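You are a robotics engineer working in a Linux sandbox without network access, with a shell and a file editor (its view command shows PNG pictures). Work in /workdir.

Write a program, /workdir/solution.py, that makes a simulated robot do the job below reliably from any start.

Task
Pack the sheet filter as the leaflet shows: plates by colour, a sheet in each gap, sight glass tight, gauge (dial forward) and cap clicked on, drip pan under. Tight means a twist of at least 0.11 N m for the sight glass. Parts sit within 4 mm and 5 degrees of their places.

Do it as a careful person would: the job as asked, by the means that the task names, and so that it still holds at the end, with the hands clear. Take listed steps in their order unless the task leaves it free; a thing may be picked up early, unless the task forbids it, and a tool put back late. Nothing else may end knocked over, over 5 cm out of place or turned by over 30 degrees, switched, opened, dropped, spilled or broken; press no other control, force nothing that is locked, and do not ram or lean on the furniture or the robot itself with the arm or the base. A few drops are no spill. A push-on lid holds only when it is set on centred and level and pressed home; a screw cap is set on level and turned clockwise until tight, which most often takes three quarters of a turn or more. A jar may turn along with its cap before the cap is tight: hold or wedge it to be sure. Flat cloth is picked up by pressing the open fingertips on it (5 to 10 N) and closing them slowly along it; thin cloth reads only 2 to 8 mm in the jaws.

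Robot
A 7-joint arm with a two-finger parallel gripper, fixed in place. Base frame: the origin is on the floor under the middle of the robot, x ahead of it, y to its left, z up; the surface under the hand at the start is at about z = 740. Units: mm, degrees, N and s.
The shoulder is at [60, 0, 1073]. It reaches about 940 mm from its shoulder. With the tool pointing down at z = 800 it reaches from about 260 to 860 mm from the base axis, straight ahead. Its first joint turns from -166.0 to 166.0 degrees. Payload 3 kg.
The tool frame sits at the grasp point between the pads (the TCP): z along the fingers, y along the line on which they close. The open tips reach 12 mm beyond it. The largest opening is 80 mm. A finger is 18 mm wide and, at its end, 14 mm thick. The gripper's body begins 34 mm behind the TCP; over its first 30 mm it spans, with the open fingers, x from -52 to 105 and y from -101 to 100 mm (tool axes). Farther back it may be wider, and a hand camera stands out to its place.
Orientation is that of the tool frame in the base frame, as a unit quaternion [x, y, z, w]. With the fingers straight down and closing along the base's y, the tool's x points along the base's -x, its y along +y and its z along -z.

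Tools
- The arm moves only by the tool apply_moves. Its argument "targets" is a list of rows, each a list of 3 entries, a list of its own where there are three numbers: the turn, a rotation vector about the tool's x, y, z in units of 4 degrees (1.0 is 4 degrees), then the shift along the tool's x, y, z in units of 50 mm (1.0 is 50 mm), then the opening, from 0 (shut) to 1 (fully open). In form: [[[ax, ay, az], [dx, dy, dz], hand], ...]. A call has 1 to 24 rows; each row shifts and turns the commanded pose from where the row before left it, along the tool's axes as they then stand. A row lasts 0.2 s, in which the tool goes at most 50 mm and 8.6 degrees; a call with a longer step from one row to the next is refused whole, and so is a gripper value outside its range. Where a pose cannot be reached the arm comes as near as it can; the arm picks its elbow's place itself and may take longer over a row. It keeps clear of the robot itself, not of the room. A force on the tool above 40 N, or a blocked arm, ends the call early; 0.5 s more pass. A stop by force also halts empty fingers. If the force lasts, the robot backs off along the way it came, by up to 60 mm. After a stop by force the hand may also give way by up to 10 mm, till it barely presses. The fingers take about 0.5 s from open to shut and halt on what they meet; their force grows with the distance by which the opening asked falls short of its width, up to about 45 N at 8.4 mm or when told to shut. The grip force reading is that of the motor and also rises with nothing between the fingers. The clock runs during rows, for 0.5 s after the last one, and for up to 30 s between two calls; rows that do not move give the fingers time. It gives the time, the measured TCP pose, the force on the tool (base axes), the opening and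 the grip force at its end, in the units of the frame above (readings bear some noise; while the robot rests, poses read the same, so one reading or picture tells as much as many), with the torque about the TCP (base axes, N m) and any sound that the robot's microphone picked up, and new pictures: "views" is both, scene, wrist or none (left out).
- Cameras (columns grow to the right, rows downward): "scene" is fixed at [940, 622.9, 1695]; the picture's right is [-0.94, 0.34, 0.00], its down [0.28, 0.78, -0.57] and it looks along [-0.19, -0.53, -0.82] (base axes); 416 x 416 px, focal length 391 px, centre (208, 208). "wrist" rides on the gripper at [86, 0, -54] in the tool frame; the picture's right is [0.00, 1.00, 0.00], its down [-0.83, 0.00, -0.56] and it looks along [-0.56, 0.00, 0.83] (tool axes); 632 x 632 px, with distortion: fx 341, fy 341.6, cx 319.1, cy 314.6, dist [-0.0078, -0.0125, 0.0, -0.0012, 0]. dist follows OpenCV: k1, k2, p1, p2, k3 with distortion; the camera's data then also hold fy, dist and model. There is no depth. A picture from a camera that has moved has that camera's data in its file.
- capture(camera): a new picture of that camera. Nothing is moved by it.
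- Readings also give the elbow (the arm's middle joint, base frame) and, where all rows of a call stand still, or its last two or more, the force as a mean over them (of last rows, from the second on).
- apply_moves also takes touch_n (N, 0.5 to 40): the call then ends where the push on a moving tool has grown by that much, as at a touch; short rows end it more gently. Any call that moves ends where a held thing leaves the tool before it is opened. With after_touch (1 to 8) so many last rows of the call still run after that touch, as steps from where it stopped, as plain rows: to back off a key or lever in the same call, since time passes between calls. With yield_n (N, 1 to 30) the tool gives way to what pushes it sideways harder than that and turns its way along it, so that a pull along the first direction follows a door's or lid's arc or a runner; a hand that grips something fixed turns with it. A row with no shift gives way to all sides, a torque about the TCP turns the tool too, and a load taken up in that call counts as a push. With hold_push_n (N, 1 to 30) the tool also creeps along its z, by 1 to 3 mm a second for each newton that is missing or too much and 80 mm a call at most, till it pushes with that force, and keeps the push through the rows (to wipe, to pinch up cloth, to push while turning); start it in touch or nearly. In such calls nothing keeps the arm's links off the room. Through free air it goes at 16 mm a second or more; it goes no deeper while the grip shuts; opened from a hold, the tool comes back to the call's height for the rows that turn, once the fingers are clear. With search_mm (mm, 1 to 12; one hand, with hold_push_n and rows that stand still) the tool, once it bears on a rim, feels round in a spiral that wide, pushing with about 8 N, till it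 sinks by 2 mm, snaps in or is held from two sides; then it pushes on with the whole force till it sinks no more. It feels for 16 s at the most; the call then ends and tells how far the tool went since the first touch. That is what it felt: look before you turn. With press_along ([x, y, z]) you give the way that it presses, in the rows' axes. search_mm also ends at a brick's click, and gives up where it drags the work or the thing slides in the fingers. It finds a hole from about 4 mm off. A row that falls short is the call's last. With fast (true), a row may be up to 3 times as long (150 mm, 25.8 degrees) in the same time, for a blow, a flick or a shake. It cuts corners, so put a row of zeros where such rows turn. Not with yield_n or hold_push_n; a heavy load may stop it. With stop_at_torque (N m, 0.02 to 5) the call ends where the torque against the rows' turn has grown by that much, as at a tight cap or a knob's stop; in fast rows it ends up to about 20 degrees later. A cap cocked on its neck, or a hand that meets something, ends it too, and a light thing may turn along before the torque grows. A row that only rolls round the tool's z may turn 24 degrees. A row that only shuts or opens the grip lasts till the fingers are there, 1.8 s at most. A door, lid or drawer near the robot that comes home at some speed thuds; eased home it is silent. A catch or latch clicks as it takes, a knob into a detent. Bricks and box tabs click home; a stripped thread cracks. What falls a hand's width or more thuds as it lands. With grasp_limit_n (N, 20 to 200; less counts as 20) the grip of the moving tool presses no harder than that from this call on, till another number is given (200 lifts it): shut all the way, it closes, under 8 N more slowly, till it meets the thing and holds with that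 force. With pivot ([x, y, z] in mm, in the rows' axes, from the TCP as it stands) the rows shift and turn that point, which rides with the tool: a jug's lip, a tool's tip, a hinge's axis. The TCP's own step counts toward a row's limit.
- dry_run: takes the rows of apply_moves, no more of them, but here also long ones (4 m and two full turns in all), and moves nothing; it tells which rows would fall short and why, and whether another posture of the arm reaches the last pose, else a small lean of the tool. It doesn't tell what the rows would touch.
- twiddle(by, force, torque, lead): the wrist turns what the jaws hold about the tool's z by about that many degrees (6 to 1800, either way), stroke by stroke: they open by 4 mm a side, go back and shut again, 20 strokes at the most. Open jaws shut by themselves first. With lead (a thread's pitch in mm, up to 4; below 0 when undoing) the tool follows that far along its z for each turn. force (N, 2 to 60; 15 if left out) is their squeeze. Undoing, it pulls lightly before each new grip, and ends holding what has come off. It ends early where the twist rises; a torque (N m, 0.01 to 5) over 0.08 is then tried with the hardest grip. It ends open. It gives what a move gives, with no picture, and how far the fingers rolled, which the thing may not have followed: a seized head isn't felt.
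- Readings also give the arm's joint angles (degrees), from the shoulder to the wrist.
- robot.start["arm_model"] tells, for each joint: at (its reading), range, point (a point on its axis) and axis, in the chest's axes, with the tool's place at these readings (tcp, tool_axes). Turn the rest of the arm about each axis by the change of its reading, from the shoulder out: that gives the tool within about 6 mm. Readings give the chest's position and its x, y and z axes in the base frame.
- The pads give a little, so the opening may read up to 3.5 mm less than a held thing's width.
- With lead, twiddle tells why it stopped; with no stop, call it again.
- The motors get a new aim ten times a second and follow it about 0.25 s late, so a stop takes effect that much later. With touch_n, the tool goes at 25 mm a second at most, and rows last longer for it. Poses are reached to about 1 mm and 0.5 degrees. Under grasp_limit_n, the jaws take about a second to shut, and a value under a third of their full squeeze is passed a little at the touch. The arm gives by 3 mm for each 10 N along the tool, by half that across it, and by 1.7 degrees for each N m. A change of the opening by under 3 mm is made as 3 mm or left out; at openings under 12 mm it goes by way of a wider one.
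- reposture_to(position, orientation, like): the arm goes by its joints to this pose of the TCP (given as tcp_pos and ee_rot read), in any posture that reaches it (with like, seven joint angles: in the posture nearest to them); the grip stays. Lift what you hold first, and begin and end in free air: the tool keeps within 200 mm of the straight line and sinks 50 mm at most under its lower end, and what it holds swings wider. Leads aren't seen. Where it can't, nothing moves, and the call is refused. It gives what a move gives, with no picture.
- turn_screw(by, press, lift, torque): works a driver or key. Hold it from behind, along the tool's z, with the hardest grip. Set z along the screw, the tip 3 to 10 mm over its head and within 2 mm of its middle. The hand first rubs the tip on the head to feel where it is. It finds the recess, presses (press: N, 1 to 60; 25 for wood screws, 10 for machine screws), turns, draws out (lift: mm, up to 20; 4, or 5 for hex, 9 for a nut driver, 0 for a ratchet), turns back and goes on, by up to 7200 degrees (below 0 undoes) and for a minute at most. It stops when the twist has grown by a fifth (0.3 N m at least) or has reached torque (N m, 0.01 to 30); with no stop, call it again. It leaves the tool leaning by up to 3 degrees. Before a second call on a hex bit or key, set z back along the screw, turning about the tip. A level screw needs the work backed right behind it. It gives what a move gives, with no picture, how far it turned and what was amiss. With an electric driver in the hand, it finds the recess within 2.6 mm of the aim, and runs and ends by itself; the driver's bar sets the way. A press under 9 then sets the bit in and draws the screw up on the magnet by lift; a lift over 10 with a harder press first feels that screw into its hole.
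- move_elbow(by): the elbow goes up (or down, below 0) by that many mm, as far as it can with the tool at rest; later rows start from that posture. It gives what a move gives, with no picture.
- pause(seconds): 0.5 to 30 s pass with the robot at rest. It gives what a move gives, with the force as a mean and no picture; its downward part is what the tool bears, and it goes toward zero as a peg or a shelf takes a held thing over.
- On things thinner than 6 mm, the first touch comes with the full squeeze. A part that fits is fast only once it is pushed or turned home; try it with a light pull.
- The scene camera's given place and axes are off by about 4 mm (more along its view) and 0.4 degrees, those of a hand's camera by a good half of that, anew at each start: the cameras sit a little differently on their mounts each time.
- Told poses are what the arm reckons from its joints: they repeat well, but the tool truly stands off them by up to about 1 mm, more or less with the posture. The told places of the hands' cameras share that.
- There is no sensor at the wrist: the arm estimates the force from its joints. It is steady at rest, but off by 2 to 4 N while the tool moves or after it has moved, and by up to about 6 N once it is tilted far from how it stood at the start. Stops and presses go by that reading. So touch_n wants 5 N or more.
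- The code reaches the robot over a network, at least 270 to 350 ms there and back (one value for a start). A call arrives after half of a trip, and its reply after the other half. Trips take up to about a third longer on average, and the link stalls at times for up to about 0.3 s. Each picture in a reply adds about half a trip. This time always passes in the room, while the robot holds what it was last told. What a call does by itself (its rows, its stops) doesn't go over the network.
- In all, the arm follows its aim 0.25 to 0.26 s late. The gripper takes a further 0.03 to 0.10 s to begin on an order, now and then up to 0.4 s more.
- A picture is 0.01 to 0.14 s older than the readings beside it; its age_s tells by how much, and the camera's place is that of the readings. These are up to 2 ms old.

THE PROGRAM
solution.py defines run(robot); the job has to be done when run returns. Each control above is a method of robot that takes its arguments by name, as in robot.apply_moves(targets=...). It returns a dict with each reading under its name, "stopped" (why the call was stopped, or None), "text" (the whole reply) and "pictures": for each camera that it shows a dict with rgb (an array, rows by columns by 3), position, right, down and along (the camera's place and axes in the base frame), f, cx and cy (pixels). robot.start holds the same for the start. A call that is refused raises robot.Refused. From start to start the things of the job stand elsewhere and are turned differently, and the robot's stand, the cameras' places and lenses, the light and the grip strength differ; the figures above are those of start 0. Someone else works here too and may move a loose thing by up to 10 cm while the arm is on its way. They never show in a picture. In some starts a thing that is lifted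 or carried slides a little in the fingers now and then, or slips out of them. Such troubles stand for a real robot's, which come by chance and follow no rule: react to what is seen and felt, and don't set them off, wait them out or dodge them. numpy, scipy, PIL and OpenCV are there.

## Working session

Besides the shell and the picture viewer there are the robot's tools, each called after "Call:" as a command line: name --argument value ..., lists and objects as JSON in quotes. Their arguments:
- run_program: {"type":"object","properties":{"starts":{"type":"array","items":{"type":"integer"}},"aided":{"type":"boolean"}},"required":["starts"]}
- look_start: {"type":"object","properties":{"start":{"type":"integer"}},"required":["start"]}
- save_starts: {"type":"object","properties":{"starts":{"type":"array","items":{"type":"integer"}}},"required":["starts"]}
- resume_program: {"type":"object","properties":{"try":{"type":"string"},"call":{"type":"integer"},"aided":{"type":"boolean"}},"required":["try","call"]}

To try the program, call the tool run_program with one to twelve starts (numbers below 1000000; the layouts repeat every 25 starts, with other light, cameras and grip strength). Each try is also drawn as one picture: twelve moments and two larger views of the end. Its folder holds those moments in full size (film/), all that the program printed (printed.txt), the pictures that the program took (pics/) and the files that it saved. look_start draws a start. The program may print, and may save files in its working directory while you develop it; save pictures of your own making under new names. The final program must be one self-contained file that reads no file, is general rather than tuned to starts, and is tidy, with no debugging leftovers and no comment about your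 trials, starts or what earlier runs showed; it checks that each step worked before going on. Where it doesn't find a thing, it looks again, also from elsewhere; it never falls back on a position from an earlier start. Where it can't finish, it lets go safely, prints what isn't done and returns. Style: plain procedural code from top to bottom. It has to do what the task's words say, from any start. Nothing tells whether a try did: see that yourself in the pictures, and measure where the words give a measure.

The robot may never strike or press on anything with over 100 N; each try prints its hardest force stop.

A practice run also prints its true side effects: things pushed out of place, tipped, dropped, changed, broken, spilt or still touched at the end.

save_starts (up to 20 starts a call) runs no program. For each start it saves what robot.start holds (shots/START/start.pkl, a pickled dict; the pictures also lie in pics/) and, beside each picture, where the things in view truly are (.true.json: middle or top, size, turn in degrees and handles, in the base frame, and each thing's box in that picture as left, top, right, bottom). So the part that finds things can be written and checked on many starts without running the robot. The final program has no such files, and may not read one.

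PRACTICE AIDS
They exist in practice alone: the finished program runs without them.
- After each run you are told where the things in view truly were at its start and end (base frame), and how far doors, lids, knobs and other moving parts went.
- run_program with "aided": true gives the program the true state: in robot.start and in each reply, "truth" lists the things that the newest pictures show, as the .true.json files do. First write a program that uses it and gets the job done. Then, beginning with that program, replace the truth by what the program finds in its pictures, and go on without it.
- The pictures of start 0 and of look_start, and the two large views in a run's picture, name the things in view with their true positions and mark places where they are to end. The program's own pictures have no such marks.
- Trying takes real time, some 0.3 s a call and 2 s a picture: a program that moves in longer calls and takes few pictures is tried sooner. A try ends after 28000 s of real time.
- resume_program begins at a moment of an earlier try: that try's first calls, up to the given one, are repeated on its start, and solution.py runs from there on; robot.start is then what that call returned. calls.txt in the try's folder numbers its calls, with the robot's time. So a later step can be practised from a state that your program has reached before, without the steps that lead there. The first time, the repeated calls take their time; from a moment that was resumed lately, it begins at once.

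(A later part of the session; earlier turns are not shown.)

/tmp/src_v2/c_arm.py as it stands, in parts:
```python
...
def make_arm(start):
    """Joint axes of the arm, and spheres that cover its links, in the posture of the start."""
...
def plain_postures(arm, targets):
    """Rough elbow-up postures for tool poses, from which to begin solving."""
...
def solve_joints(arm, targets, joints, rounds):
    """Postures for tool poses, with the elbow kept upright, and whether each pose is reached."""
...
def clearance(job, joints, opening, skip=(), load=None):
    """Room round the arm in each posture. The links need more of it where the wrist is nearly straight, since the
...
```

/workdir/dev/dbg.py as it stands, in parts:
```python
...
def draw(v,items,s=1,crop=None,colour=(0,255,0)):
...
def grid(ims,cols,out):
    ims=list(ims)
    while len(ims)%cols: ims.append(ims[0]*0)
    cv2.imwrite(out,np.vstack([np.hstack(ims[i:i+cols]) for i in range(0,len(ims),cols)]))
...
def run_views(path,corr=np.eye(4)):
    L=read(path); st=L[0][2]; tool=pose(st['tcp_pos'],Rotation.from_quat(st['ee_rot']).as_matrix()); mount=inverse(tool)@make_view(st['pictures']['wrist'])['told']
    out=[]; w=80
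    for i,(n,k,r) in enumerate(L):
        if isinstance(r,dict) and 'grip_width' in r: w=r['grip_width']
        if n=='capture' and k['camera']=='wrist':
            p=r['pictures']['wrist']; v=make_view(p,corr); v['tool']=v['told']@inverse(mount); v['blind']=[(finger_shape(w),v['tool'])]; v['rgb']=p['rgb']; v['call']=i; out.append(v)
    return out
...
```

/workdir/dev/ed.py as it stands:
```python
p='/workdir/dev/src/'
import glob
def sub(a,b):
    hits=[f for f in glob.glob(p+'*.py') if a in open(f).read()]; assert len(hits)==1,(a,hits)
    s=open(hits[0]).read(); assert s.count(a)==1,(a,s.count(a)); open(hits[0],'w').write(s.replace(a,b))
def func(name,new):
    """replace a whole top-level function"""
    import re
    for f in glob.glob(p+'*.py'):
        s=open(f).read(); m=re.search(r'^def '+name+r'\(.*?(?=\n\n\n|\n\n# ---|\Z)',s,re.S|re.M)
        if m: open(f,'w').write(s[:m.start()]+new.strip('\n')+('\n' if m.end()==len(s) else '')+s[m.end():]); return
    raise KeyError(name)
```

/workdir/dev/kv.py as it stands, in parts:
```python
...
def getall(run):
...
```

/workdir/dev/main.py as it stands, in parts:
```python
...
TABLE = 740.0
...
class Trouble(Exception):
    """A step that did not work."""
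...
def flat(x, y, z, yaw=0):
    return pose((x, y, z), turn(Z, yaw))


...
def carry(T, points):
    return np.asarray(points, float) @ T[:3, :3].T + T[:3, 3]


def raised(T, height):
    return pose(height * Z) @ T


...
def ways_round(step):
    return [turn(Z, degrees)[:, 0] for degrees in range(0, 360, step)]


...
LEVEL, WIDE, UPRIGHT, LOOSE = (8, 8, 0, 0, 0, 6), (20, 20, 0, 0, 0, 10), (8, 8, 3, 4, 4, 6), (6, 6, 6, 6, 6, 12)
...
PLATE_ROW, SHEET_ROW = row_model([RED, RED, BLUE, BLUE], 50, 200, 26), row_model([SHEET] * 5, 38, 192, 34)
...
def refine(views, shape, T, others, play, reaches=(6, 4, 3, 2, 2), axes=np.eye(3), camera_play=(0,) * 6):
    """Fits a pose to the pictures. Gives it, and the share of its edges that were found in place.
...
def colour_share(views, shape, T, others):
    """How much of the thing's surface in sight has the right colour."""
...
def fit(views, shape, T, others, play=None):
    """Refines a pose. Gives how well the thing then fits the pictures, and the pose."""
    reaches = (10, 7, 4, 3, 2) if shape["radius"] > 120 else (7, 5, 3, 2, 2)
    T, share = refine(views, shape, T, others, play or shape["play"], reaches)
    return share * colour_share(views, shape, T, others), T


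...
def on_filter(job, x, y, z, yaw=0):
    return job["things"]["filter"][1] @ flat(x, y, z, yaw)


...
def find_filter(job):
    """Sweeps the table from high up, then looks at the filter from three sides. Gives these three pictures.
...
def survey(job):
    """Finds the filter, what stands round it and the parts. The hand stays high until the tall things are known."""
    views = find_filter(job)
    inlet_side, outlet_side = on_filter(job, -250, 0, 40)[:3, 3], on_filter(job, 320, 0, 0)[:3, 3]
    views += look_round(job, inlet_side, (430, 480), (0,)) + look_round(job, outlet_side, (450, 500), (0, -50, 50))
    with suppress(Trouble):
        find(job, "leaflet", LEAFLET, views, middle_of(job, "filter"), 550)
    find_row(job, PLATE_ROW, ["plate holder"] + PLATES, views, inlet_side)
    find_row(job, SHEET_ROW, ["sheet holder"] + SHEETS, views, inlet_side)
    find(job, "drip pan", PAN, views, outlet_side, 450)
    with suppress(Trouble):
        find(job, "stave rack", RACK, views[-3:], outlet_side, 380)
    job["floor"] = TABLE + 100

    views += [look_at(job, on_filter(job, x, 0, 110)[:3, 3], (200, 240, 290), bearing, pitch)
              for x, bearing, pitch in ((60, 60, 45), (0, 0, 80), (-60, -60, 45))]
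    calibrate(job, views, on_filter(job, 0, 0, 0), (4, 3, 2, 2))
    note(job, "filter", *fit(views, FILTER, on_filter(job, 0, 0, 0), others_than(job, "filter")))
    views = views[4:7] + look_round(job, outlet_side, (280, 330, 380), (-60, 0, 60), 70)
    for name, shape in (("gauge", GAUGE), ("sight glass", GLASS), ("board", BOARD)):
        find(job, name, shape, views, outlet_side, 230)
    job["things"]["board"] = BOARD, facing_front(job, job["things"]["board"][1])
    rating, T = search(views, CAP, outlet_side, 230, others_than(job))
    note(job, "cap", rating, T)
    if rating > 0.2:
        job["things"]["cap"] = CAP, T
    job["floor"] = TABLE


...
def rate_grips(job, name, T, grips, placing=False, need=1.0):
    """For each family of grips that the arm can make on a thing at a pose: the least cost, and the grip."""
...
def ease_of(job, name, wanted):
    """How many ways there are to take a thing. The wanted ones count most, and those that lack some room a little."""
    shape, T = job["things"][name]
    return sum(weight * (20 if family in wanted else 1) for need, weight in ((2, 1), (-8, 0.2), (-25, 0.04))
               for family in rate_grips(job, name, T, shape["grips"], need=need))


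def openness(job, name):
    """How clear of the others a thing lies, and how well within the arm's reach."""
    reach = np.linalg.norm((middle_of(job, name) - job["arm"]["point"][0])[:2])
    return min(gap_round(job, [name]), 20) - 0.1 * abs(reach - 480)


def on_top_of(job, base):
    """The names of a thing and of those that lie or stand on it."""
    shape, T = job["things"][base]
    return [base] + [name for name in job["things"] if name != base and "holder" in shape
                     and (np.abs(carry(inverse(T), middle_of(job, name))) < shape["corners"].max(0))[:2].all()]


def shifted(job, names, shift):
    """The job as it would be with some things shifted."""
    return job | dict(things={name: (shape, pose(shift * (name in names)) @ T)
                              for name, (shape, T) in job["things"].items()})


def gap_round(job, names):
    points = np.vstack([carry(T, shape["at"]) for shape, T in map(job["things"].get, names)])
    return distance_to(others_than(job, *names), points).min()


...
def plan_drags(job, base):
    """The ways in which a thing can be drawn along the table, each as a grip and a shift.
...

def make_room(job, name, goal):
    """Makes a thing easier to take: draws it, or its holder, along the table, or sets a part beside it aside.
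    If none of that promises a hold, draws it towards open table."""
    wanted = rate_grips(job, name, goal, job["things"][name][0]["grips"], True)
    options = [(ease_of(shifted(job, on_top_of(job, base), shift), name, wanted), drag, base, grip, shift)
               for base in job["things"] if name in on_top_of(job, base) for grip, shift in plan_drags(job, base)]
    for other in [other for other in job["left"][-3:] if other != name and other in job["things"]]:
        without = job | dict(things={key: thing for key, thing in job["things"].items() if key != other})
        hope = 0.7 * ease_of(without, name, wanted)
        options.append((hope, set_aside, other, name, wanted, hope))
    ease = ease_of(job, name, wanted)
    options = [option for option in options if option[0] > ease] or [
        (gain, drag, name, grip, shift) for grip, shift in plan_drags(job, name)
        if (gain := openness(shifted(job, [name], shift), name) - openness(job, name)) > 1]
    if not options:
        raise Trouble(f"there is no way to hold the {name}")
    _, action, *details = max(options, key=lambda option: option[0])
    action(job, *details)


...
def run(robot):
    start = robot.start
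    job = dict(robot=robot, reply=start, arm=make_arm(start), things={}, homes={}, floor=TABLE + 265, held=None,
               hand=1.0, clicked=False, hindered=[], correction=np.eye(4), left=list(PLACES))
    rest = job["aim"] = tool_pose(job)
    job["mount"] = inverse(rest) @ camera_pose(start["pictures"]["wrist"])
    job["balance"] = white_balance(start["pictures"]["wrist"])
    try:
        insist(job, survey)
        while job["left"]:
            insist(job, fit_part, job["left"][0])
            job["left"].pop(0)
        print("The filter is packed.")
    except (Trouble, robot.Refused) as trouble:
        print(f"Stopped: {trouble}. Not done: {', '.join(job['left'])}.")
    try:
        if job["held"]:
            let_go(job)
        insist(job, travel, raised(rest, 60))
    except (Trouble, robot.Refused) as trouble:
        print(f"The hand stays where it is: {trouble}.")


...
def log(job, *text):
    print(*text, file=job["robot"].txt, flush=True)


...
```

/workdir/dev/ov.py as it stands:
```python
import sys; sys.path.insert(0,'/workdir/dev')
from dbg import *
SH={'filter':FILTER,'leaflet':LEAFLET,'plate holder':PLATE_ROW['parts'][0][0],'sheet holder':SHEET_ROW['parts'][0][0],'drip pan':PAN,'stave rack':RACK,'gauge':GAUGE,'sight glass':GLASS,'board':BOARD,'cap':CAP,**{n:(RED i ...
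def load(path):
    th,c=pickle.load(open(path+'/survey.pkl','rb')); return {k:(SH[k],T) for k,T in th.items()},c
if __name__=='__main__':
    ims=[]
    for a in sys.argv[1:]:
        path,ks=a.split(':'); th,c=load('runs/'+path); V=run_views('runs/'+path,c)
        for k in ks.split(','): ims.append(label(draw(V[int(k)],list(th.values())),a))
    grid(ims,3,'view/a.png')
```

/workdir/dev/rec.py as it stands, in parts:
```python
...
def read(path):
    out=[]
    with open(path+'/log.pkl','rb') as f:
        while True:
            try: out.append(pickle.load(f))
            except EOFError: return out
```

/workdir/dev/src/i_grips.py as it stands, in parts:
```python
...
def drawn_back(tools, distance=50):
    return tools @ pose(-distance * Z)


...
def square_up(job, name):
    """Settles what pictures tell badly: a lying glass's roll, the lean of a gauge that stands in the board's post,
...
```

View /workdir/runs/063_start1201/film.png

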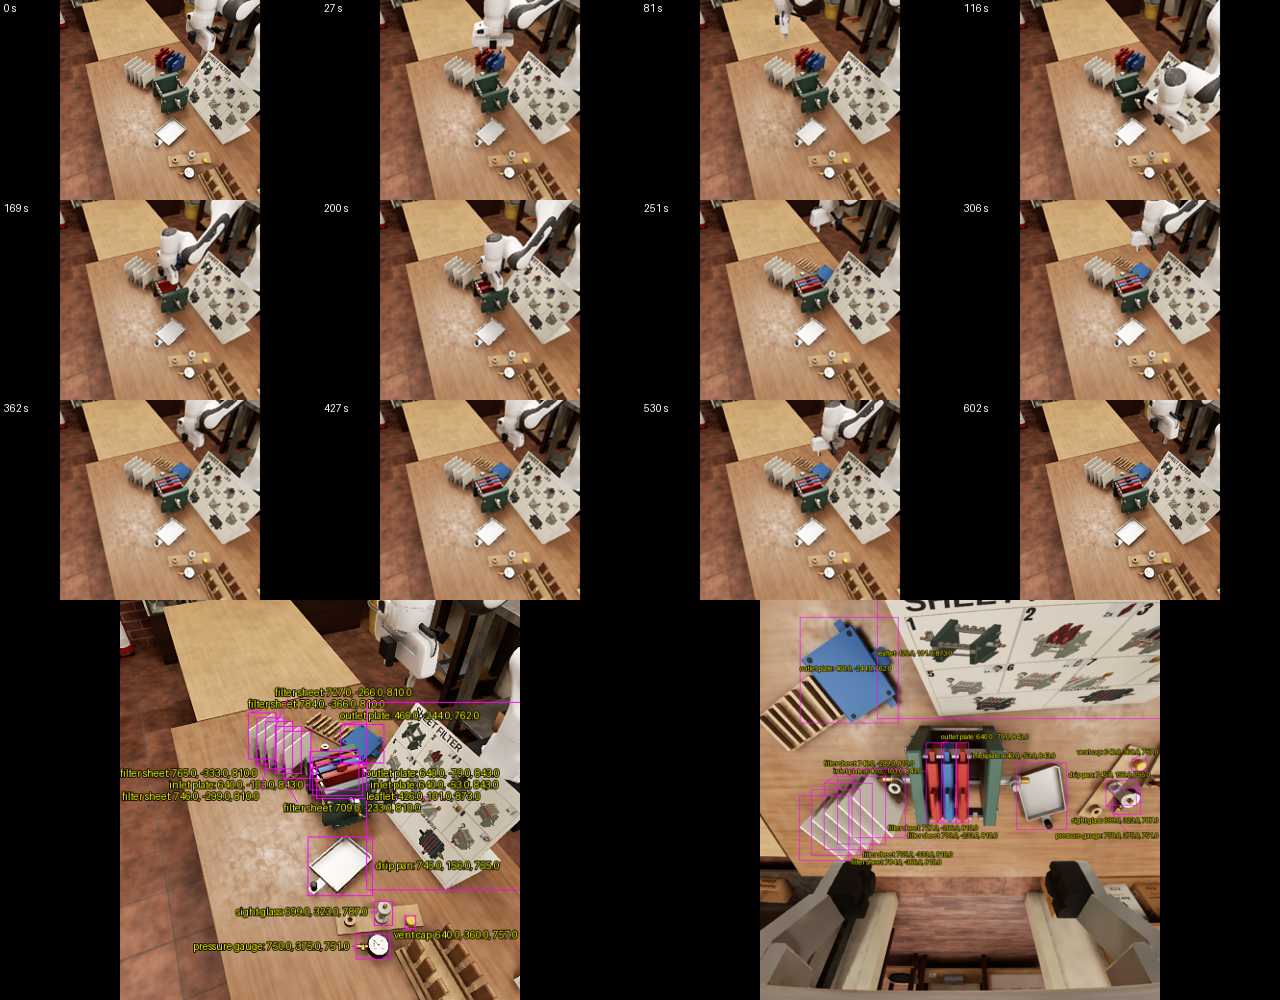

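```bash
cd /workdir; sed -n 56,72p dev/src/i_grips.py; sed -n 112,180p dev/src/i_grips.py; sed -n 60,119p dev/src/c_arm.py; cat > /tmp/p1.py <<'E'
import sys,time; sys.path.insert(0,'/workdir/dev')
from ov import *
import kv, main, pickle
K,V=kv.getall('063_start1201')
class R: txt=sys.stdout; n=0
L=read('/workdir/runs/063_start1201')
pickle.dump((L[0][2]['arm_model'],{k:v for k,v in L[0][2].items() if k!='pictures'},[(K[i][3][0],{a:b[1] for a,b in K[i][4].items()}) for i in (11,13)]),open('/tmp/p1.pkl','wb'))
grid([draw(K[i][1],[(BLUE,K[i][3][0]),K[i][4]['plate holder'],K[i][4]['leaflet']]) for i in (11,13)],2,'view/a.png')
for i in (11,13):
    tag,view,name,poses,things=K[i]
    things[name]=BLUE,poses[0]
    job=dict(robot=R,things=things,arm=make_arm(L[0][2]),floor=TABLE,held=None,hindered=[],reply=L[0][2])
    square_up(job,name); T=job['things'][name][1]
    print(carry(T,np.array([[0,0,116],[0,71,88],[0,-71,88],[0,0,0]])).round(1))
    for g in BLUE['grips']:
        tool=T@g['pose']; tilt=np.degrees(np.arccos(-tool[2,2]))
        if tilt>70: continue
        path=np.array([tool,drawn_back(tool,25),drawn_back(tool),raised(tool,140)])
        j,ok=solve_joints(job['arm'],path,plain_postures(job['arm'],path),30)
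        room=clearance(job,j,g['opening'],(name,))
        by={}
        for o in things:
            if o!=name:
                r=clearance(job|dict(things={o:things[o]},floor=0),j,g['opening']).min()
                if r<2: by[o]=round(r,1)
        print(g['pose'][:3,3].round(),g['lean'],f"tilt {tilt:.0f}",ok.all(),room.round(1),by)
E
python3 /tmp/p1.py
```

```text
    spots = spots[(spots[:, :2] @ hull[:, :2].T + hull[:, 2] < -20).all(1)]
    room = np.minimum(distance_to(others, spots), distance_to(others, spots + 80 * Z))
    reach = np.linalg.norm((spots - job["arm"]["point"][0])[:, :2], axis=1)
    chosen = []
    for k in np.argsort(0.15 * np.abs(reach - 560) - room):
        roomy = room[k] > min(shape["radius"], 65)
        if roomy and len(chosen) < 6 and all(np.linalg.norm(spots[k] - spot) > 90 for spot in chosen):
            chosen.append(spots[k])
    stands = [flat(*spot[:2], TABLE, yaw) @ pose(-carry(rest, shape["middle"]) * (1, 1, 0)) @ rest
              for spot in chosen for rest, span in shape["stands"] for yaw in range(0, span, 45)]
    return [T for T in stands if distance_to(others, carry(T, shape["at"])).min() > 6]


def lies_level(T):
    return angle_between(T[:3, 2], Z) < 2 and T[2, 3] < TABLE + 6




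def ease_of(job, name, wanted):
    """How many ways there are to take a thing. The wanted ones count most, and those that lack some room a little."""
    shape, T = job["things"][name]
    return sum(weight * (20 if family in wanted else 1) for need, weight in ((2, 1), (-8, 0.2), (-25, 0.04))
               for family in rate_grips(job, name, T, shape["grips"], need=need))


def openness(job, name):
    """How clear of the others a thing lies, and how well within the arm's reach."""
    reach = np.linalg.norm((middle_of(job, name) - job["arm"]["point"][0])[:2])
    return min(gap_round(job, [name]), 20) - 0.1 * abs(reach - 480)


def on_top_of(job, base):
    """The names of a thing and of those that lie or stand on it."""
    shape, T = job["things"][base]
    return [base] + [name for name in job["things"] if name != base and "holder" in shape
                     and (np.abs(carry(inverse(T), middle_of(job, name))) < shape["corners"].max(0))[:2].all()]


def shifted(job, names, shift):
    """The job as it would be with some things shifted."""
    return job | dict(things={name: (shape, pose(shift * (name in names)) @ T)
                              for name, (shape, T) in job["things"].items()})


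def gap_round(job, names):
    points = np.vstack([carry(T, shape["at"]) for shape, T in map(job["things"].get, names)])
    return distance_to(others_than(job, *names), points).min()


def pad_grips(job, name):
    """Ways to press the nearly shut fingers on a thing from above."""
    shape, T = job["things"][name]
    pads = carry(T, np.reshape(shape.get("pads", []), (-1, 3)))
    if shape is not PAN:
        pads = pads[distance_to([(shape, T)], pads + 3 * Z) > 2]
    grips = [make_grip(pad + tip_depth(lean) * Z, turn(Z, yaw_of(T)) @ way, lean, 0, PAD_OPENING, 70 + 0.6 * lean)
             for pad in pads for way in ways_round(15) for lean in (0, 4, 8, 15, 30, 45)]
    return [grip | dict(pose=inverse(T) @ grip["pose"]) for grip in grips]


def plan_drags(job, base):
    """The ways in which a thing can be drawn along the table, each as a grip and a shift.

    A holder stays within 40 mm of where it was found."""
    names, grips, ways = on_top_of(job, base), pad_grips(job, base), []
    if not grips:
        return ways
    shape, T = job["things"][base]
    home = job["homes"].setdefault(base, T) if "holder" in shape else T
    tools, gap = T @ np.array([grip["pose"] for grip in grips]), min(4, gap_round(job, names) - 1)
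    first = rate_paths(job, np.stack([drawn_back(tools), tools], 1), PAD_OPENING, (base,))[:, -1]
    first += [grip["cost"] for grip in grips]
    some = np.flatnonzero(np.isfinite(first))
    for way in ways_round(30) if len(some) else ():
        shift = (home - T)[:3, 3] * (1, 1, 0) + 40 * way
        if all(gap_round(shifted(job, names, share * shift), names) > gap for share in (0.3, 0.6, 1)):
            ends = pose(shift) @ tools[some]
            paths = np.stack([pose(shift / 2) @ tools[some], ends, drawn_back(ends)], 1)
            cost = first[some] + rate_paths(job, paths, PAD_OPENING, names)[:, -1]
            if np.isfinite(cost.min()):
                ways.append((grips[some[cost.argmin()]], shift))
    return ways


def solve_joints(arm, targets, joints, rounds):
    """Postures for tool poses, with the elbow kept upright, and whether each pose is reached."""
    low, high = arm["limits"].T + [[7], [-7]]
    low[3] = 36
    for k in range(rounds + 1):
        links = link_poses(arm, joints)
        tool = links[:, 6] @ arm["tool"]
        shift = targets[:, :3, 3] - tool[:, :3, 3]
        twist = np.cross(tool[:, :3, :3], targets[:, :3, :3], axis=1).sum(2) / 2
        if k == rounds:
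            aligned = np.abs(tool - targets)[:, :3, :3].max((1, 2)) < 0.01
            return joints, aligned & (np.linalg.norm(shift, axis=1) < 1)
        axis = (links[..., :3, :3] @ arm["axis"][..., None])[..., 0]
        point = (links[..., :3, :3] @ arm["point"][..., None])[..., 0] + links[..., :3, 3]
        rates = np.concatenate([np.cross(axis, tool[:, None, :3, 3] - point) / 300, axis], 2)
        pull = np.zeros_like(joints)
        pull[:, 2] = -np.radians(joints[:, 2]) * (0.5 if k < rounds - 8 else 0)
        missing = np.hstack([shift / 300, twist])[..., None] - rates.mT @ pull[..., None]
        step = pull + (rates @ np.linalg.solve(rates.mT @ rates + 3e-4 * np.eye(6), missing))[..., 0]
        step *= np.minimum(1, 0.4 / (np.abs(step).max(1, keepdims=True) + 1e-9))
        joints = np.clip(joints + np.degrees(step), low, high)


def distance_to(things, points):
    """For each point, a lower bound of its distance from the things (exact enough up to 120 mm)."""
    nearest = np.full(len(points), 120.0)
    for shape, T in things:
        local = carry(inverse(T), points)
        near = np.flatnonzero(np.linalg.norm(local - shape["middle"], axis=1) < shape["radius"] + 120)
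        local = local[near]
        for (_, corners), faces in zip(shape["solids"], shape["faces"]):
            outside = np.maximum(np.maximum(corners.min(0) - local, local - corners.max(0)), 0)
            rough = np.linalg.norm(outside, axis=1)
            close = np.flatnonzero(rough < nearest[near])
            exact = (local[close] @ faces[:, :3].T + faces[:, 3]).max(1)
            nearest[near[close]] = np.minimum(nearest[near[close]],
                                              np.where(rough[close] > 0, np.maximum(rough[close], exact), exact))
    return nearest


def clearance(job, joints, opening, skip=(), load=None):
    """Room round the arm in each posture. The links need more of it where the wrist is nearly straight, since the
    arm may then turn them as it likes."""
    arm, hand = job["arm"], hand_spheres(opening)
    hand[:, 3] += np.where(hand[:, 3] > 6, 2, 0)
    if load is not None:
        hand = np.vstack([hand, np.c_[load, np.zeros(len(load))]])
    links = link_poses(arm, joints)
    tool, own = links[:, 6] @ arm["tool"], links[:, arm["link"]]
    centres = np.concatenate([(own[..., :3, :3] @ arm["centre"][..., None])[..., 0] + own[..., :3, 3],
                              hand[:, :3] @ tool[:, :3, :3].mT + tool[:, None, :3, 3]], 1)
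    things = [thing for name, thing in job["things"].items() if name not in skip]
    room = np.minimum(distance_to(things, centres.reshape(-1, 3)).reshape(centres.shape[:2]),
                      centres[..., 2] - job["floor"])
    doubt = 2 * np.maximum(0, 14 - np.abs(joints[:, 5:6]))
    return (room - np.c_[arm["radius"] + doubt, np.tile(hand[:, 3], (len(joints), 1))]).min(1)


[[ 417.1 -165.9  746.2]
 [ 492.4 -155.8  753.5]
 [ 367.6 -223.5  753.8]
 [ 470.5 -264.1  777.2]]
[  6.   0. 122.] 45 tilt 61 False [-38.7 -34.4 -25.4  -7.5] {'leaflet': np.float64(-30.8)}
[  7.   0. 120.] 60 tilt 46 False [-16.2 -14.9 -20.9 -33.3] {'leaflet': np.float64(-33.3)}
[  7.   0. 119.] 68 tilt 38 False [-11.6 -23.4 -24.7 -42.1] {'leaflet': np.float64(-42.1)}
[  8.   0. 116.] 90 tilt 16 False [-36.7 -46.4 -44.4 -21. ] {'leaflet': np.float64(-46.4)}
[  7.   0. 112.] 120 tilt 14 True [-38.3 -31.6 -17.5  -9.4] {'leaflet': np.float64(-38.3)}
[  6.   0. 122.] 45 tilt 61 True [-15.5  -6.2   4.1 -22.8] {'leaflet': np.float64(-22.8)}
[  7.   0. 120.] 60 tilt 46 True [-25.3 -25.8 -25.6 -33.1] {'leaflet': np.float64(-33.1)}
[  7.   0. 119.] 68 tilt 38 True [-35.1 -36.3 -29.9 -42.1] {'leaflet': np.float64(-42.1)}
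[  8.   0. 116.] 90 tilt 16 True [-36.7 -46.3 -44.4 -21. ] {'leaflet': np.float64(-46.3)}
[  7.   0. 112.] 120 tilt 14 True [-38.2 -31.6 -17.5  14.5] {'leaflet': np.float64(-38.2)}
[  8. -74.  88.] 15 tilt 21 False [ -7.4  -8.6 -13.5  26.3] {'leaflet': np.float64(-13.5)}
[  8. -72.  88.] 0 tilt 16 False [ 3.  21.1 21.5 40.5] {}
[  8. -69.  88.] 15 tilt 22 True [-19.2 -27.7 -31.5  15.8] {'leaflet': np.float64(-31.5)}
[  8. -69.  88.] 15 tilt 22 False [-18.8 -27.4 -31.1  -4.2] {'leaflet': np.float64(-31.1)}
[  8. -72.  88.] 0 tilt 16 False [-13.1 -24.   10.4  28.2] {'leaflet': np.float64(-24.0)}
[  8. -74.  88.] 15 tilt 21 False [ -7.3  -8.5 -13.5  26.3] {'leaflet': np.float64(-13.5)}
[ 8. 69. 88.] 15 tilt 21 True [-31.7 -31.6 -31.  -18.7] {'leaflet': np.float64(-31.7)}
[ 8. 72. 88.] 0 tilt 16 True [-45.2 -39.9 -41.5  -5.6] {'leaflet': np.float64(-45.2)}
[ 8. 74. 88.] 15 tilt 22 True [-49.2 -48.9 -33.9   7.4] {'filter': np.float64(-0.1), 'leaflet': np.float64(-49.2)}
[ 8. 74. 88.] 15 tilt 22 True [-49.2 -48.9 -33.9   7.4] {'filter': np.float64(-10.4), 'leaflet': np.float64(-49.2), 'first red plate': np.float64(-22.3), 'second red plate': np.float64(-7.7), 'first blue plate': np.float64(-26.9)}
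[ 8. 72. 88.] 0 tilt 16 True [-36.3 -39.7 -41.5  -5.6] {'filter': np.float64(-16.8), 'leaflet': np.float64(-41.5), 'first red plate': np.float64(-6.2), 'first blue plate': np.float64(-13.7)}
[ 8. 69. 88.] 15 tilt 21 False [-43.7 -45.  -48.9 -23.5] {'filter': np.float64(1.5), 'leaflet': np.float64(-48.9)}
[[ 435.5 -199.2  746.3]
 [ 510.6 -188.4  754.4]
 [ 386.2 -256.8  754.6]
 [ 489.  -296.4  780.2]]
[  6.   0. 122.] 45 tilt 62 False [-44.5 -29.  -24.8 -18.4] {'leaflet': np.float64(-21.7)}
[  7.   0. 120.] 60 tilt 47 False [-19.9 -16.3 -25.6 -42.1] {'leaflet': np.float64(-42.1)}
[  7.   0. 119.] 68 tilt 39 False [ -8.8 -19.5 -30.1 -40.7] {'leaflet': np.float64(-40.7)}
[  8.   0. 116.] 90 tilt 17 True [-39.1 -27.5 -30.    6.1] {'leaflet': np.float64(-39.1)}
[  7.   0. 112.] 120 tilt 13 True [-8.5 -2.7  6.9  2.2] {'leaflet': np.float64(-8.5)}
[  6.   0. 122.] 45 tilt 62 True [-17.1  -7.6  -3.5 -28.1] {'leaflet': np.float64(-28.1)}
[  7.   0. 120.] 60 tilt 47 True [-33.7 -34.2 -34.  -42. ] {'leaflet': np.float64(-42.0)}
[  7.   0. 119.] 68 tilt 39 True [-19.6 -32.9 -39.8 -40.8] {'leaflet': np.float64(-40.8)}
[  8.   0. 116.] 90 tilt 17 True [-39.1 -27.5 -30.    6.1] {'leaflet': np.float64(-39.1)}
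[  7.   0. 112.] 120 tilt 13 True [-8.5 -2.7  6.9 45. ] {'leaflet': np.float64(-8.5)}
[  8. -74.  88.] 15 tilt 22 False [-2.2 24.6 -0.5 27.1] {'leaflet': np.float64(-0.5)}
[  8. -72.  88.] 0 tilt 17 True [-14.5  -6.2  24.7  38.4] {'leaflet': np.float64(-14.5)}
[  8. -69.  88.] 15 tilt 23 True [ 1.4  1.3 -6.4 18.8] {'leaflet': np.float64(-6.4)}
[  8. -69.  88.] 15 tilt 23 False [-67.3  -5.2  -6.   20.1] {'leaflet': np.float64(-67.3)}
[  8. -72.  88.] 0 tilt 17 False [-28.4 -43.9 -43.5  20.8] {'leaflet': np.float64(-43.9)}
[  8. -74.  88.] 15 tilt 22 False [-1.5 24.6 -0.4 27.1] {'leaflet': np.float64(-0.4)}
[ 8. 69. 88.] 15 tilt 22 True [-39.6 -37.9 -31.9 -21.4] {'leaflet': np.float64(-39.6)}
[ 8. 72. 88.] 0 tilt 17 True [-41.5 -22.4 -33.8   6.2] {'leaflet': np.float64(-41.5)}
[ 8. 74. 88.] 15 tilt 23 True [-53.7 -39.3 -24.6  19.5] {'filter': np.float64(-19.8), 'leaflet': np.float64(-53.7), 'first red plate': np.float64(-2.5)}
[ 8. 74. 88.] 15 tilt 23 True [-53.7 -39.2 -28.3  19.5] {'filter': np.float64(-27.6), 'leaflet': np.float64(-53.7), 'first red plate': np.float64(-28.3), 'first blue plate': np.float64(-3.4)}
[ 8. 72. 88.] 0 tilt 17 False [-64.9 -80.  -69.7  -1.3] {'filter': np.float64(-28.0), 'leaflet': np.float64(-80.0), 'first red plate': np.float64(-17.6)}
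[ 8. 69. 88.] 15 tilt 22 True [-50.6 -53.1 -49.4 -21.3] {'filter': np.float64(-23.5), 'leaflet': np.float64(-53.1)}
```

```bash
cd /workdir; cat > /tmp/p2.py <<'E'
import sys,time; sys.path.insert(0,'/workdir/dev')
from ov import *
import pickle
class R: txt=sys.stdout; n=0
_,start,states=pickle.load(open('/tmp/p1.pkl','rb')); name='second blue plate'
for T,th in states:
    things={k:(SH[k],v) for k,v in th.items()}; things[name]=BLUE,T
    job=dict(robot=R,things=things,arm=make_arm(start),floor=TABLE,held=None,hindered=[],reply=start,homes={})
    square_up(job,name); T=job['things'][name][1]
    goal=on_filter(job,*PLACES[name]); wanted=rate_grips(job,name,goal,BLUE['grips'],True)
    print('ease',ease_of(job,name,wanted),'gap',gap_round(job,[name]),'open',openness(job,name), [np.round(s) for g,s in plan_drags(job,name)])
    for way in ways_round(30):
        s=''
        for d in (20,40,80,120):
            j=shifted(job,[name],d*way)
            j2=j|dict(things={k:v for k,v in j['things'].items() if k!='plate holder'})
            s+=f" | {gap_round(j,[name]):5.1f} {gap_round(j2,[name]):5.1f} e{ease_of(j,name,wanted):5.1f} {len(rate_grips(j,name,j['things'][name][1],BLUE['grips']))}"
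        print(way[:2].round(1),s)
E
time python3 /tmp/p2.py
```

```text
ease 0.04 gap 1.6388429341135407 open -2.7624917918134484 [array([20., 35.,  0.]), array([ 0., 40.,  0.]), array([-20.,  35.,   0.]), array([-35.,  20.,   0.]), array([-40.,   0.,   0.]), array([ 20., -35.,   0.])]
[1. 0.]  |  -3.0  40.6 e  0.0 0 |  -5.2  22.7 e  0.1 0 |  -9.5   3.9 e  0.3 1 |  -2.6  -2.6 e  0.0 0
[0.9 0.5]  |  -0.8  32.2 e  0.0 0 |  -0.8  23.0 e  0.1 0 |  -4.0  -4.0 e  0.0 0 | -11.4 -11.4 e  0.0 0
[0.5 0.9]  |   1.3  24.4 e  0.0 0 |   6.5   7.8 e  0.0 0 |  -1.5  -1.5 e  0.0 0 | -11.9 -11.9 e  0.0 0
[0. 1.]  |   3.2  20.9 e  0.0 0 |   1.1   1.1 e  0.0 0 |  -1.5  -1.5 e  0.0 0 |  -1.5  -1.5 e  0.0 0
[-0.5  0.9]  |   5.4  22.9 e  0.0 0 |   4.9   4.9 e  0.0 0 |  -1.5  -1.5 e  0.0 0 |  -1.5  -1.5 e  0.0 0
[-0.9  0.5]  |   2.8  29.6 e  0.0 0 |  18.4  18.4 e  0.0 0 |  -0.7  -0.7 e  0.0 0 |  -1.5  -1.5 e  0.0 0
[-1.  0.]  |   1.1  39.4 e  0.0 0 |   4.5  37.9 e  0.0 0 |  23.3  35.0 e  0.0 0 |  33.1  33.1 e  0.1 0
[-0.9 -0.5]  |  -1.1  49.6 e  0.1 0 |  -1.7  58.2 e  0.1 0 |  -2.2  75.6 e  0.3 1 |  13.3  93.1 e  0.7 0
[-0.5 -0.9]  |  -0.5  57.4 e  0.1 0 |  -5.9  73.4 e  0.4 0 | -10.9 106.5 e  1.4 1 |  -4.8 120.0 e  3.9 3
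[-0. -1.]  |   1.6  60.3 e  0.2 0 |  -2.5  77.4 e  0.4 1 | -13.0 105.4 e  1.0 2 | -13.0 120.0 e  1.0 3
[ 0.5 -0.9]  |   1.6  57.4 e  0.1 0 |   1.6  58.3 e  1.0 2 | -11.4  69.3 e  1.2 3 | -12.7  89.9 e  0.9 3
[ 0.9 -0.5]  |   1.7  47.4 e  0.0 0 |  -8.4  37.7 e  0.6 1 | -12.8  28.3 e  0.6 0 | -12.8  40.7 e  0.1 0
ease 0.32 gap 4.685576998127885 open 3.5249193827918304 [array([-20.,  35.,   0.])]
[1. 0.]  |  -5.9  44.6 e  1.0 0 | -12.3  31.8 e  1.0 0 | -12.5  16.0 e  0.6 0 | -11.6  -1.9 e  0.0 0
[0.9 0.5]  |  -7.6  38.8 e  0.1 0 |  -7.6  19.9 e  0.1 0 |  -7.6  -4.3 e  0.3 0 | -11.8 -11.8 e  0.0 0
[0.5 0.9]  |  -5.2  40.4 e  0.1 0 |  -2.8  23.3 e  0.1 0 |  -0.4  -0.4 e  0.0 0 | -11.8 -11.8 e  0.0 0
[0. 1.]  |   2.1  47.9 e  0.0 0 |  -0.0  34.5 e  0.0 0 |  -0.6  -0.6 e  0.0 0 |  -1.3  -1.3 e  0.0 0
[-0.5  0.9]  |   4.7  56.4 e  0.0 0 |   4.7  39.4 e  0.0 0 |   3.4   3.4 e  0.0 0 |  -1.3  -1.3 e  0.0 0
[-0.9  0.5]  |   4.7  63.2 e  0.2 0 |   0.4  52.9 e  0.0 0 |  16.5  30.4 e  0.0 0 |   9.5   9.5 e  0.0 0
[-1.  0.]  |  -0.3  72.9 e  0.4 0 |  -3.2  71.4 e  0.3 0 |   0.5  69.3 e  0.3 1 |   7.0  66.4 e  0.1 0
[-0.9 -0.5]  |  -2.8  78.2 e  0.3 1 |  -7.9  91.8 e  0.5 1 |  -8.9 109.1 e  1.6 3 |  12.2 120.0 e  1.9 3
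[-0.5 -0.9]  |   0.1  77.4 e  0.4 1 | -12.5  96.8 e  1.0 2 | -12.5 120.0 e  1.8 3 | -12.2 120.0 e  3.8 5
[-0. -1.]  |   4.7  72.6 e  1.0 2 |  -7.4  87.4 e  1.0 2 | -13.0 116.7 e  0.9 3 | -12.5 120.0 e  2.2 4
[ 0.5 -0.9]  |   4.7  64.6 e  1.0 2 | -12.3  69.1 e  1.2 3 | -13.0  88.7 e  0.9 3 | -13.0  84.1 e  1.2 3
[ 0.9 -0.5]  |   0.8  54.5 e  1.0 2 |  -9.3  48.5 e  1.2 0 | -12.9  55.1 e  0.2 0 | -12.5  34.3 e  0.2 0
real	0m17.602s
user	0m17.575s
sys	0m0.061s
```

View /workdir/view/a.png

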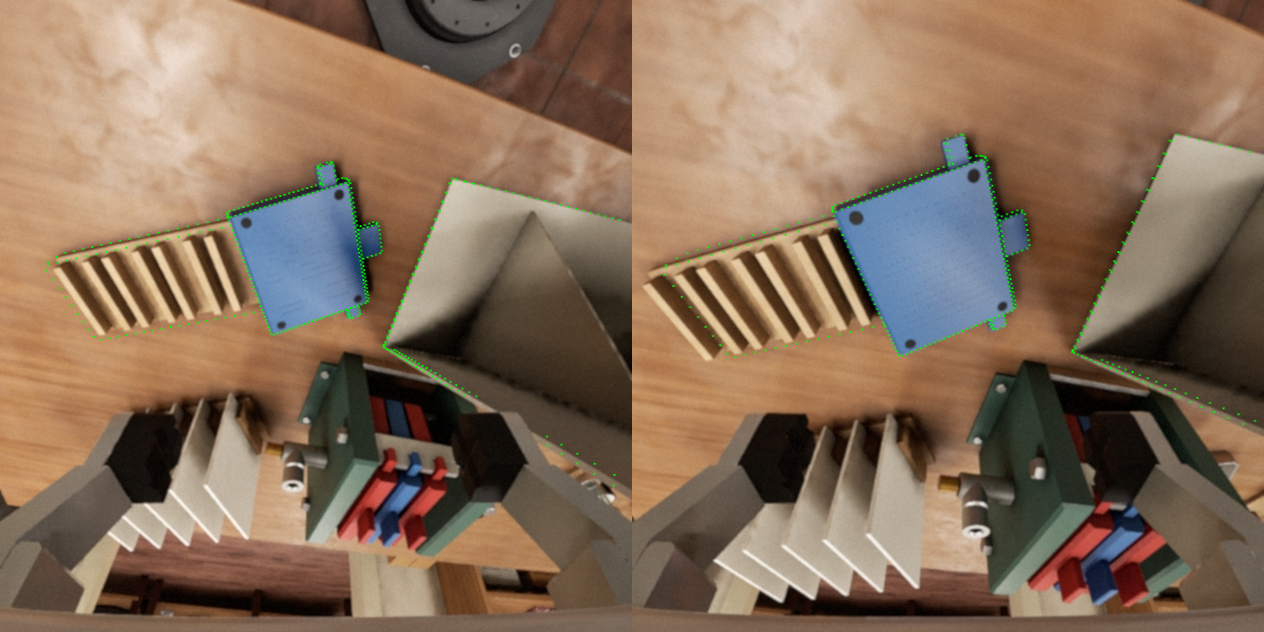

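```bash
cd /workdir; cat > /tmp/e5.py <<'E'
import sys; sys.path.insert(0,'/workdir/dev')
from ed import *
sub('''def plan_drags(job, base):
    """The ways in which a thing can be drawn along the table, each as a grip and a shift.

    A holder stays within 40 mm of where it was found."""''','''def plan_drags(job, base, graze):
    """The ways in which a thing can be drawn along the table, each as a grip and a shift.

    It may come nearer to the others than it is by graze. A holder stays within 40 mm of where it was found."""''')
sub('''min(4, gap_round(job, names) - 1)''','''min(5, gap_round(job, names)) - graze''')
sub('''    for way in ways_round(30) if len(some) else ():
        shift = (home - T)[:3, 3] * (1, 1, 0) + 40 * way
''','''    for step in [length * way for length in (40, 20) for way in ways_round(30)] if len(some) else ():
        shift = (home - T)[:3, 3] * (1, 1, 0) + step
''')
func('make_room','''def make_room(job, name, goal, graze=1):
    """Makes a thing easier to take: draws it, or its holder, along the table, or sets a part beside it aside.
    If none of that promises a hold, draws it towards open table, or at last lets it graze what it lies against."""
    wanted = rate_grips(job, name, goal, job["things"][name][0]["grips"], True)
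    options = [(ease_of(shifted(job, on_top_of(job, base), shift), name, wanted), drag, base, grip, shift)
               for base in job["things"] if name in on_top_of(job, base)
               for grip, shift in plan_drags(job, base, graze)]
    for other in [other for other in job["left"][-3:] if other != name and other in job["things"]]:
        without = job | dict(things={key: thing for key, thing in job["things"].items() if key != other})
        hope = 0.7 * ease_of(without, name, wanted)
        options.append((hope, set_aside, other, name, wanted, hope))
    ease = ease_of(job, name, wanted)
    options = [option for option in options if option[0] > ease] or [
        (gain, drag, name, grip, shift) for grip, shift in plan_drags(job, name, graze)
        if (gain := openness(shifted(job, [name], shift), name) - openness(job, name)) > 1]
    if options:
        _, action, *details = max(options, key=lambda option: option[0])
        action(job, *details)
    elif graze < 12:
        make_room(job, name, goal, graze + 6)
    else:
        raise Trouble(f"there is no way to hold the {name}")
''')
sub('''    views = find_filter(job)
''','''    job["floor"] = TABLE + 265
    views = find_filter(job)
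    job["things"] = dict(filter=job["things"]["filter"])
''')
sub('''things={}, homes={}, floor=TABLE + 265, held=None,
               hand=1.0, clicked=False,''','''things={}, homes={}, held=None, hand=1.0,
               clicked=False,''')
E
python3 /tmp/e5.py; sh dev/build.sh; grep -n "plan_drags" dev/src/*.py; sed -n '/^def run/,/^    try/p' dev/src/k_steps.py; cat > /tmp/o1.py <<'E'
import sys,time; sys.path.insert(0,'/workdir/dev')
from ov import *
import main
path='/workdir/runs/063_start1220'
V=run_views(path,np.eye(4)); print(len(V))
T=flat(472,192,740,-105.3)
print(fit(V[3:10],SHEET_ROW,T,[]))
for v in V[3:12]: print(refine([v],SHEET_ROW,T,[],LEVEL)[1].round(2) if 0 else round(refine([v],SHEET_ROW,T,[],LEVEL)[1],2),round(colour_share([v],SHEET_ROW,T,[]),2))
grid([draw(v,[]) for v in V[3:12]],3,'view/a.png')
im=cv2.imread('view/a.png'); s=cv2.imread(path+'/pics/000_scene.png'); im=cv2.resize(im,None,fx=.7,fy=.7); im[-416:,-416:]=s; cv2.imwrite('view/a.png',im)
E
python3 /tmp/o1.py
```

```text
dev/src/i_grips.py:156:def plan_drags(job, base, graze):
dev/src/j_handling.py:276:               for grip, shift in plan_drags(job, base, graze)]
dev/src/j_handling.py:283:        (gain, drag, name, grip, shift) for grip, shift in plan_drags(job, name, graze)
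def run(robot):
    start = robot.start
    job = dict(robot=robot, reply=start, arm=make_arm(start), things={}, homes={}, held=None, hand=1.0,
               clicked=False, hindered=[], correction=np.eye(4), left=list(PLACES))
    rest = job["aim"] = tool_pose(job)
    job["mount"] = inverse(rest) @ camera_pose(start["pictures"]["wrist"])
    job["balance"] = white_balance(start["pictures"]["wrist"])
    try:
81
(np.float64(0.3322243890883511), array([[-2.56454262e-01,  9.66556367e-01,  0.00000000e+00,
         4.72742291e+02],
       [-9.66556367e-01, -2.56454262e-01,  0.00000000e+00,
         1.95838219e+02],
       [ 0.00000000e+00,  0.00000000e+00,  1.00000000e+00,
         7.40000000e+02],
       [ 0.00000000e+00,  0.00000000e+00,  0.00000000e+00,
         1.00000000e+00]]))
0.64 0.19
0.77 0.0
0.45 0.87
0.5 0.7
0.0 0.0
0.0 0.0
0.0 0.0
0.91 0.0
0.53 0.4
```

View /workdir/view/a.png

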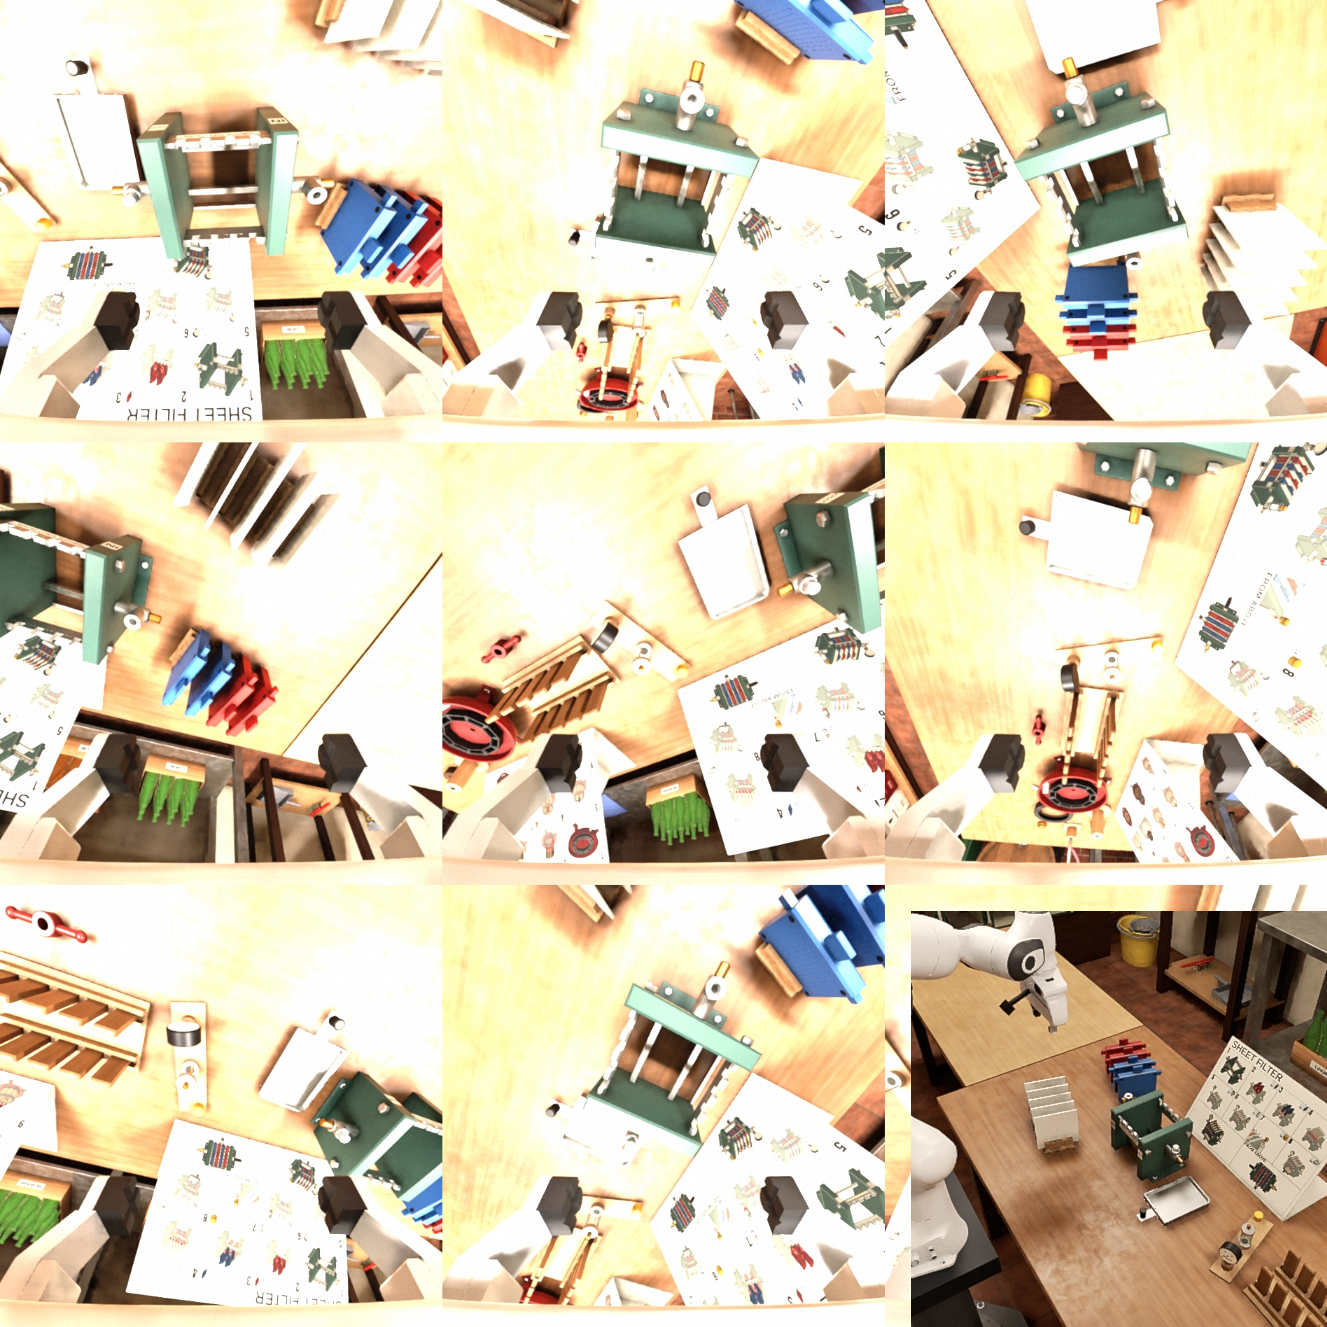

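```bash
cd /workdir; cat dev/wrap.py dev/faultsol.py; python3 - <<'E'
import glob,re,collections
c=collections.Counter(); n=0
for f in sorted(glob.glob('runs/0[4-6]*/log.txt')):
    t=open(f).read(); n+=1
    for m in set(re.findall(r'TROUBLE the (.*?) slipped',t)): c[re.sub(r'first |second |red |blue | \d','',m)]+=1
print(n,c)
E
```

```text
"""dev wrapper: cached surveys, resuming"""
import sys,os,glob,pickle,time; sys.path.insert(0,'/workdir/dev')
import main
from rec import Rec,read
real=main.survey; real_fit=main.fit_part
def go(robot,seed=True,resume=None,first=None,extra=None):
    t=time.time(); rec=Rec(robot)
    def survey(job):
        s=os.getcwd().split('start')[-1].split('_')[0]; f=f'/workdir/dev/surveys/{s}.pkl'
        if resume:
            import ov,kv
            path='/workdir/runs/'+resume[0]; th=[k for k in kv.kept(path) if k[1]<=resume[1]][-1][4]
            job['correction']=pickle.load(open(path+'/survey.pkl','rb'))[1]; job['things']={k:(ov.SH[k],T) for k,T in th.items()}; job['floor']=740
            job['reply']=[r for n,k,r in read(path) if not isinstance(r,str) and 'joint angles' in r and r['t']<=robot.start['t']][-1]
            job['aim']=main.tool_pose(job); job['hand']=main.width(job)/80
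        elif seed and os.path.exists(f):
            import ov
            th,job['correction']=pickle.load(open(f,'rb')); job['things']={k:(ov.SH[k],T) for k,T in th.items()}; job['floor']=740
        else: real(job)
        for g in ([] if resume else [f])+['survey.pkl']: pickle.dump(({k:v[1] for k,v in job['things'].items()},job['correction']),open(g,'wb'))
        for n in main.PLATES+main.SHEETS: job['homes'].setdefault(n,job['things'][n][1])
        if extra: extra(job)
    state=dict(on=first is None)
    def fit_part(job,name):
        state['on']|=name==first
        if state['on']: real_fit(job,name)
    if resume:
        rec.start=read('/workdir/runs/'+resume[0])[0][2]; rec.f=open('log.pkl','wb'); pickle.dump(('start',{},rec.start),rec.f)
    main.survey=survey; main.fit_part=fit_part
    main.run(rec); import resource; print(round(time.time()-t),"s",resource.getrusage(0).ru_maxrss//1024,"MB")
def faults(plan,last=None):
    """practice only: lets go of a thing after lifting it. plan: name -> list of (height, lean degrees)"""
    TH=main.take_hold
    def take_hold(job,name,grip):
        TH(job,name,grip)
        if plan.get(name):
            h,*more=plan[name].pop(0); main.slide(job,main.raised(job['aim'],h),20)
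            if more: more[0](job)
            main.log(job,'FAULT',name,h); main.set_opening(job,grip['thickness']+8); main.set_opening(job,0)
    main.take_hold=take_hold
    global real_fit
    F=real_fit
    def fit(job,name):
        F(job,name)
        if name==last: raise main.Trouble('practice ends')
    real_fit=fit
def topple(x,y,yaw,axis,deg,height):
    def act(job):
        h=job['held']; S=h['shape']
        if 'cap' in h['name']: main.slide(job,main.raised(job['aim'],20))
        T=main.on_filter(job,x,y,height,yaw)@main.pose(axes=main.turn(axis,deg))@main.pose(-S['middle'])
        best=min([(main.rate_paths(job,[[main.carrying(job,T@main.flat(0,0,0,a))]],30)[0,0],a) for a in ((0,180) if 'cap' not in h['name'] else range(0,360,30))])
        main.travel(job,main.carrying(job,T@main.flat(0,0,0,best[1])))
    return act
def tip_cap(deg,height):
    def act(job):
        h=job['held']; S=h['shape']; main.slide(job,main.raised(job['aim'],20))
        c=[main.on_filter(job,x,y,height,yaw)@main.pose(axes=main.turn(main.X,deg))@main.flat(0,0,0,a)@main.pose(-S['middle'])
           for x,y in ((170,-170),(230,-170),(260,-120),(100,-190)) for yaw in range(0,360,45) for a in range(0,360,30)]
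        cost=main.rate_paths(job,[[main.carrying(job,T)] for T in c],30,need=5)[:,0]
        main.travel(job,main.carrying(job,c[cost.argmin()]))
    return act
import sys,os; sys.path.insert(0,'/workdir/dev')
from wrap import *
import numpy as np
def over(base,x,y,height,axis=None,deg=0):
    def act(job):
        h=job['held']; S=h['shape']; B=job['things'][base][1]
        c=[B@main.flat(x,y,height,yaw)@main.pose(axes=main.turn(main.Y,s*deg))@main.pose(-S['middle']) for yaw in range(0,360,30) for s in (1,-1)]
        cost=main.rate_paths(job,[[main.carrying(job,T)] for T in c],30,need=5)[:,0]+[0.1*main.apart(T,h['origin'])[1] for T in c]
        main.travel(job,main.carrying(job,c[cost.argmin()]))
    return act
def run(robot):
    s=int(os.getcwd().split('start')[-1].split('_')[0])
    plans={1190:{'drip pan':[(45,over('board',35,-90,65))]},1191:{'drip pan':[(45,over('board',-30,-30,65))]},
           1192:{'drip pan':[(45,over('board',-60,20,65))]},1170:{'drip pan':[(45,over('board',-30,-100,65))]}}
    if s in plans: faults(plans[s],last=list(plans[s])[0])
    go(robot,seed=False)
113 Counter({'sheet': 35, 'plate': 15, 'drip pan': 7, 'sight glass': 1, 'gauge': 1})
```

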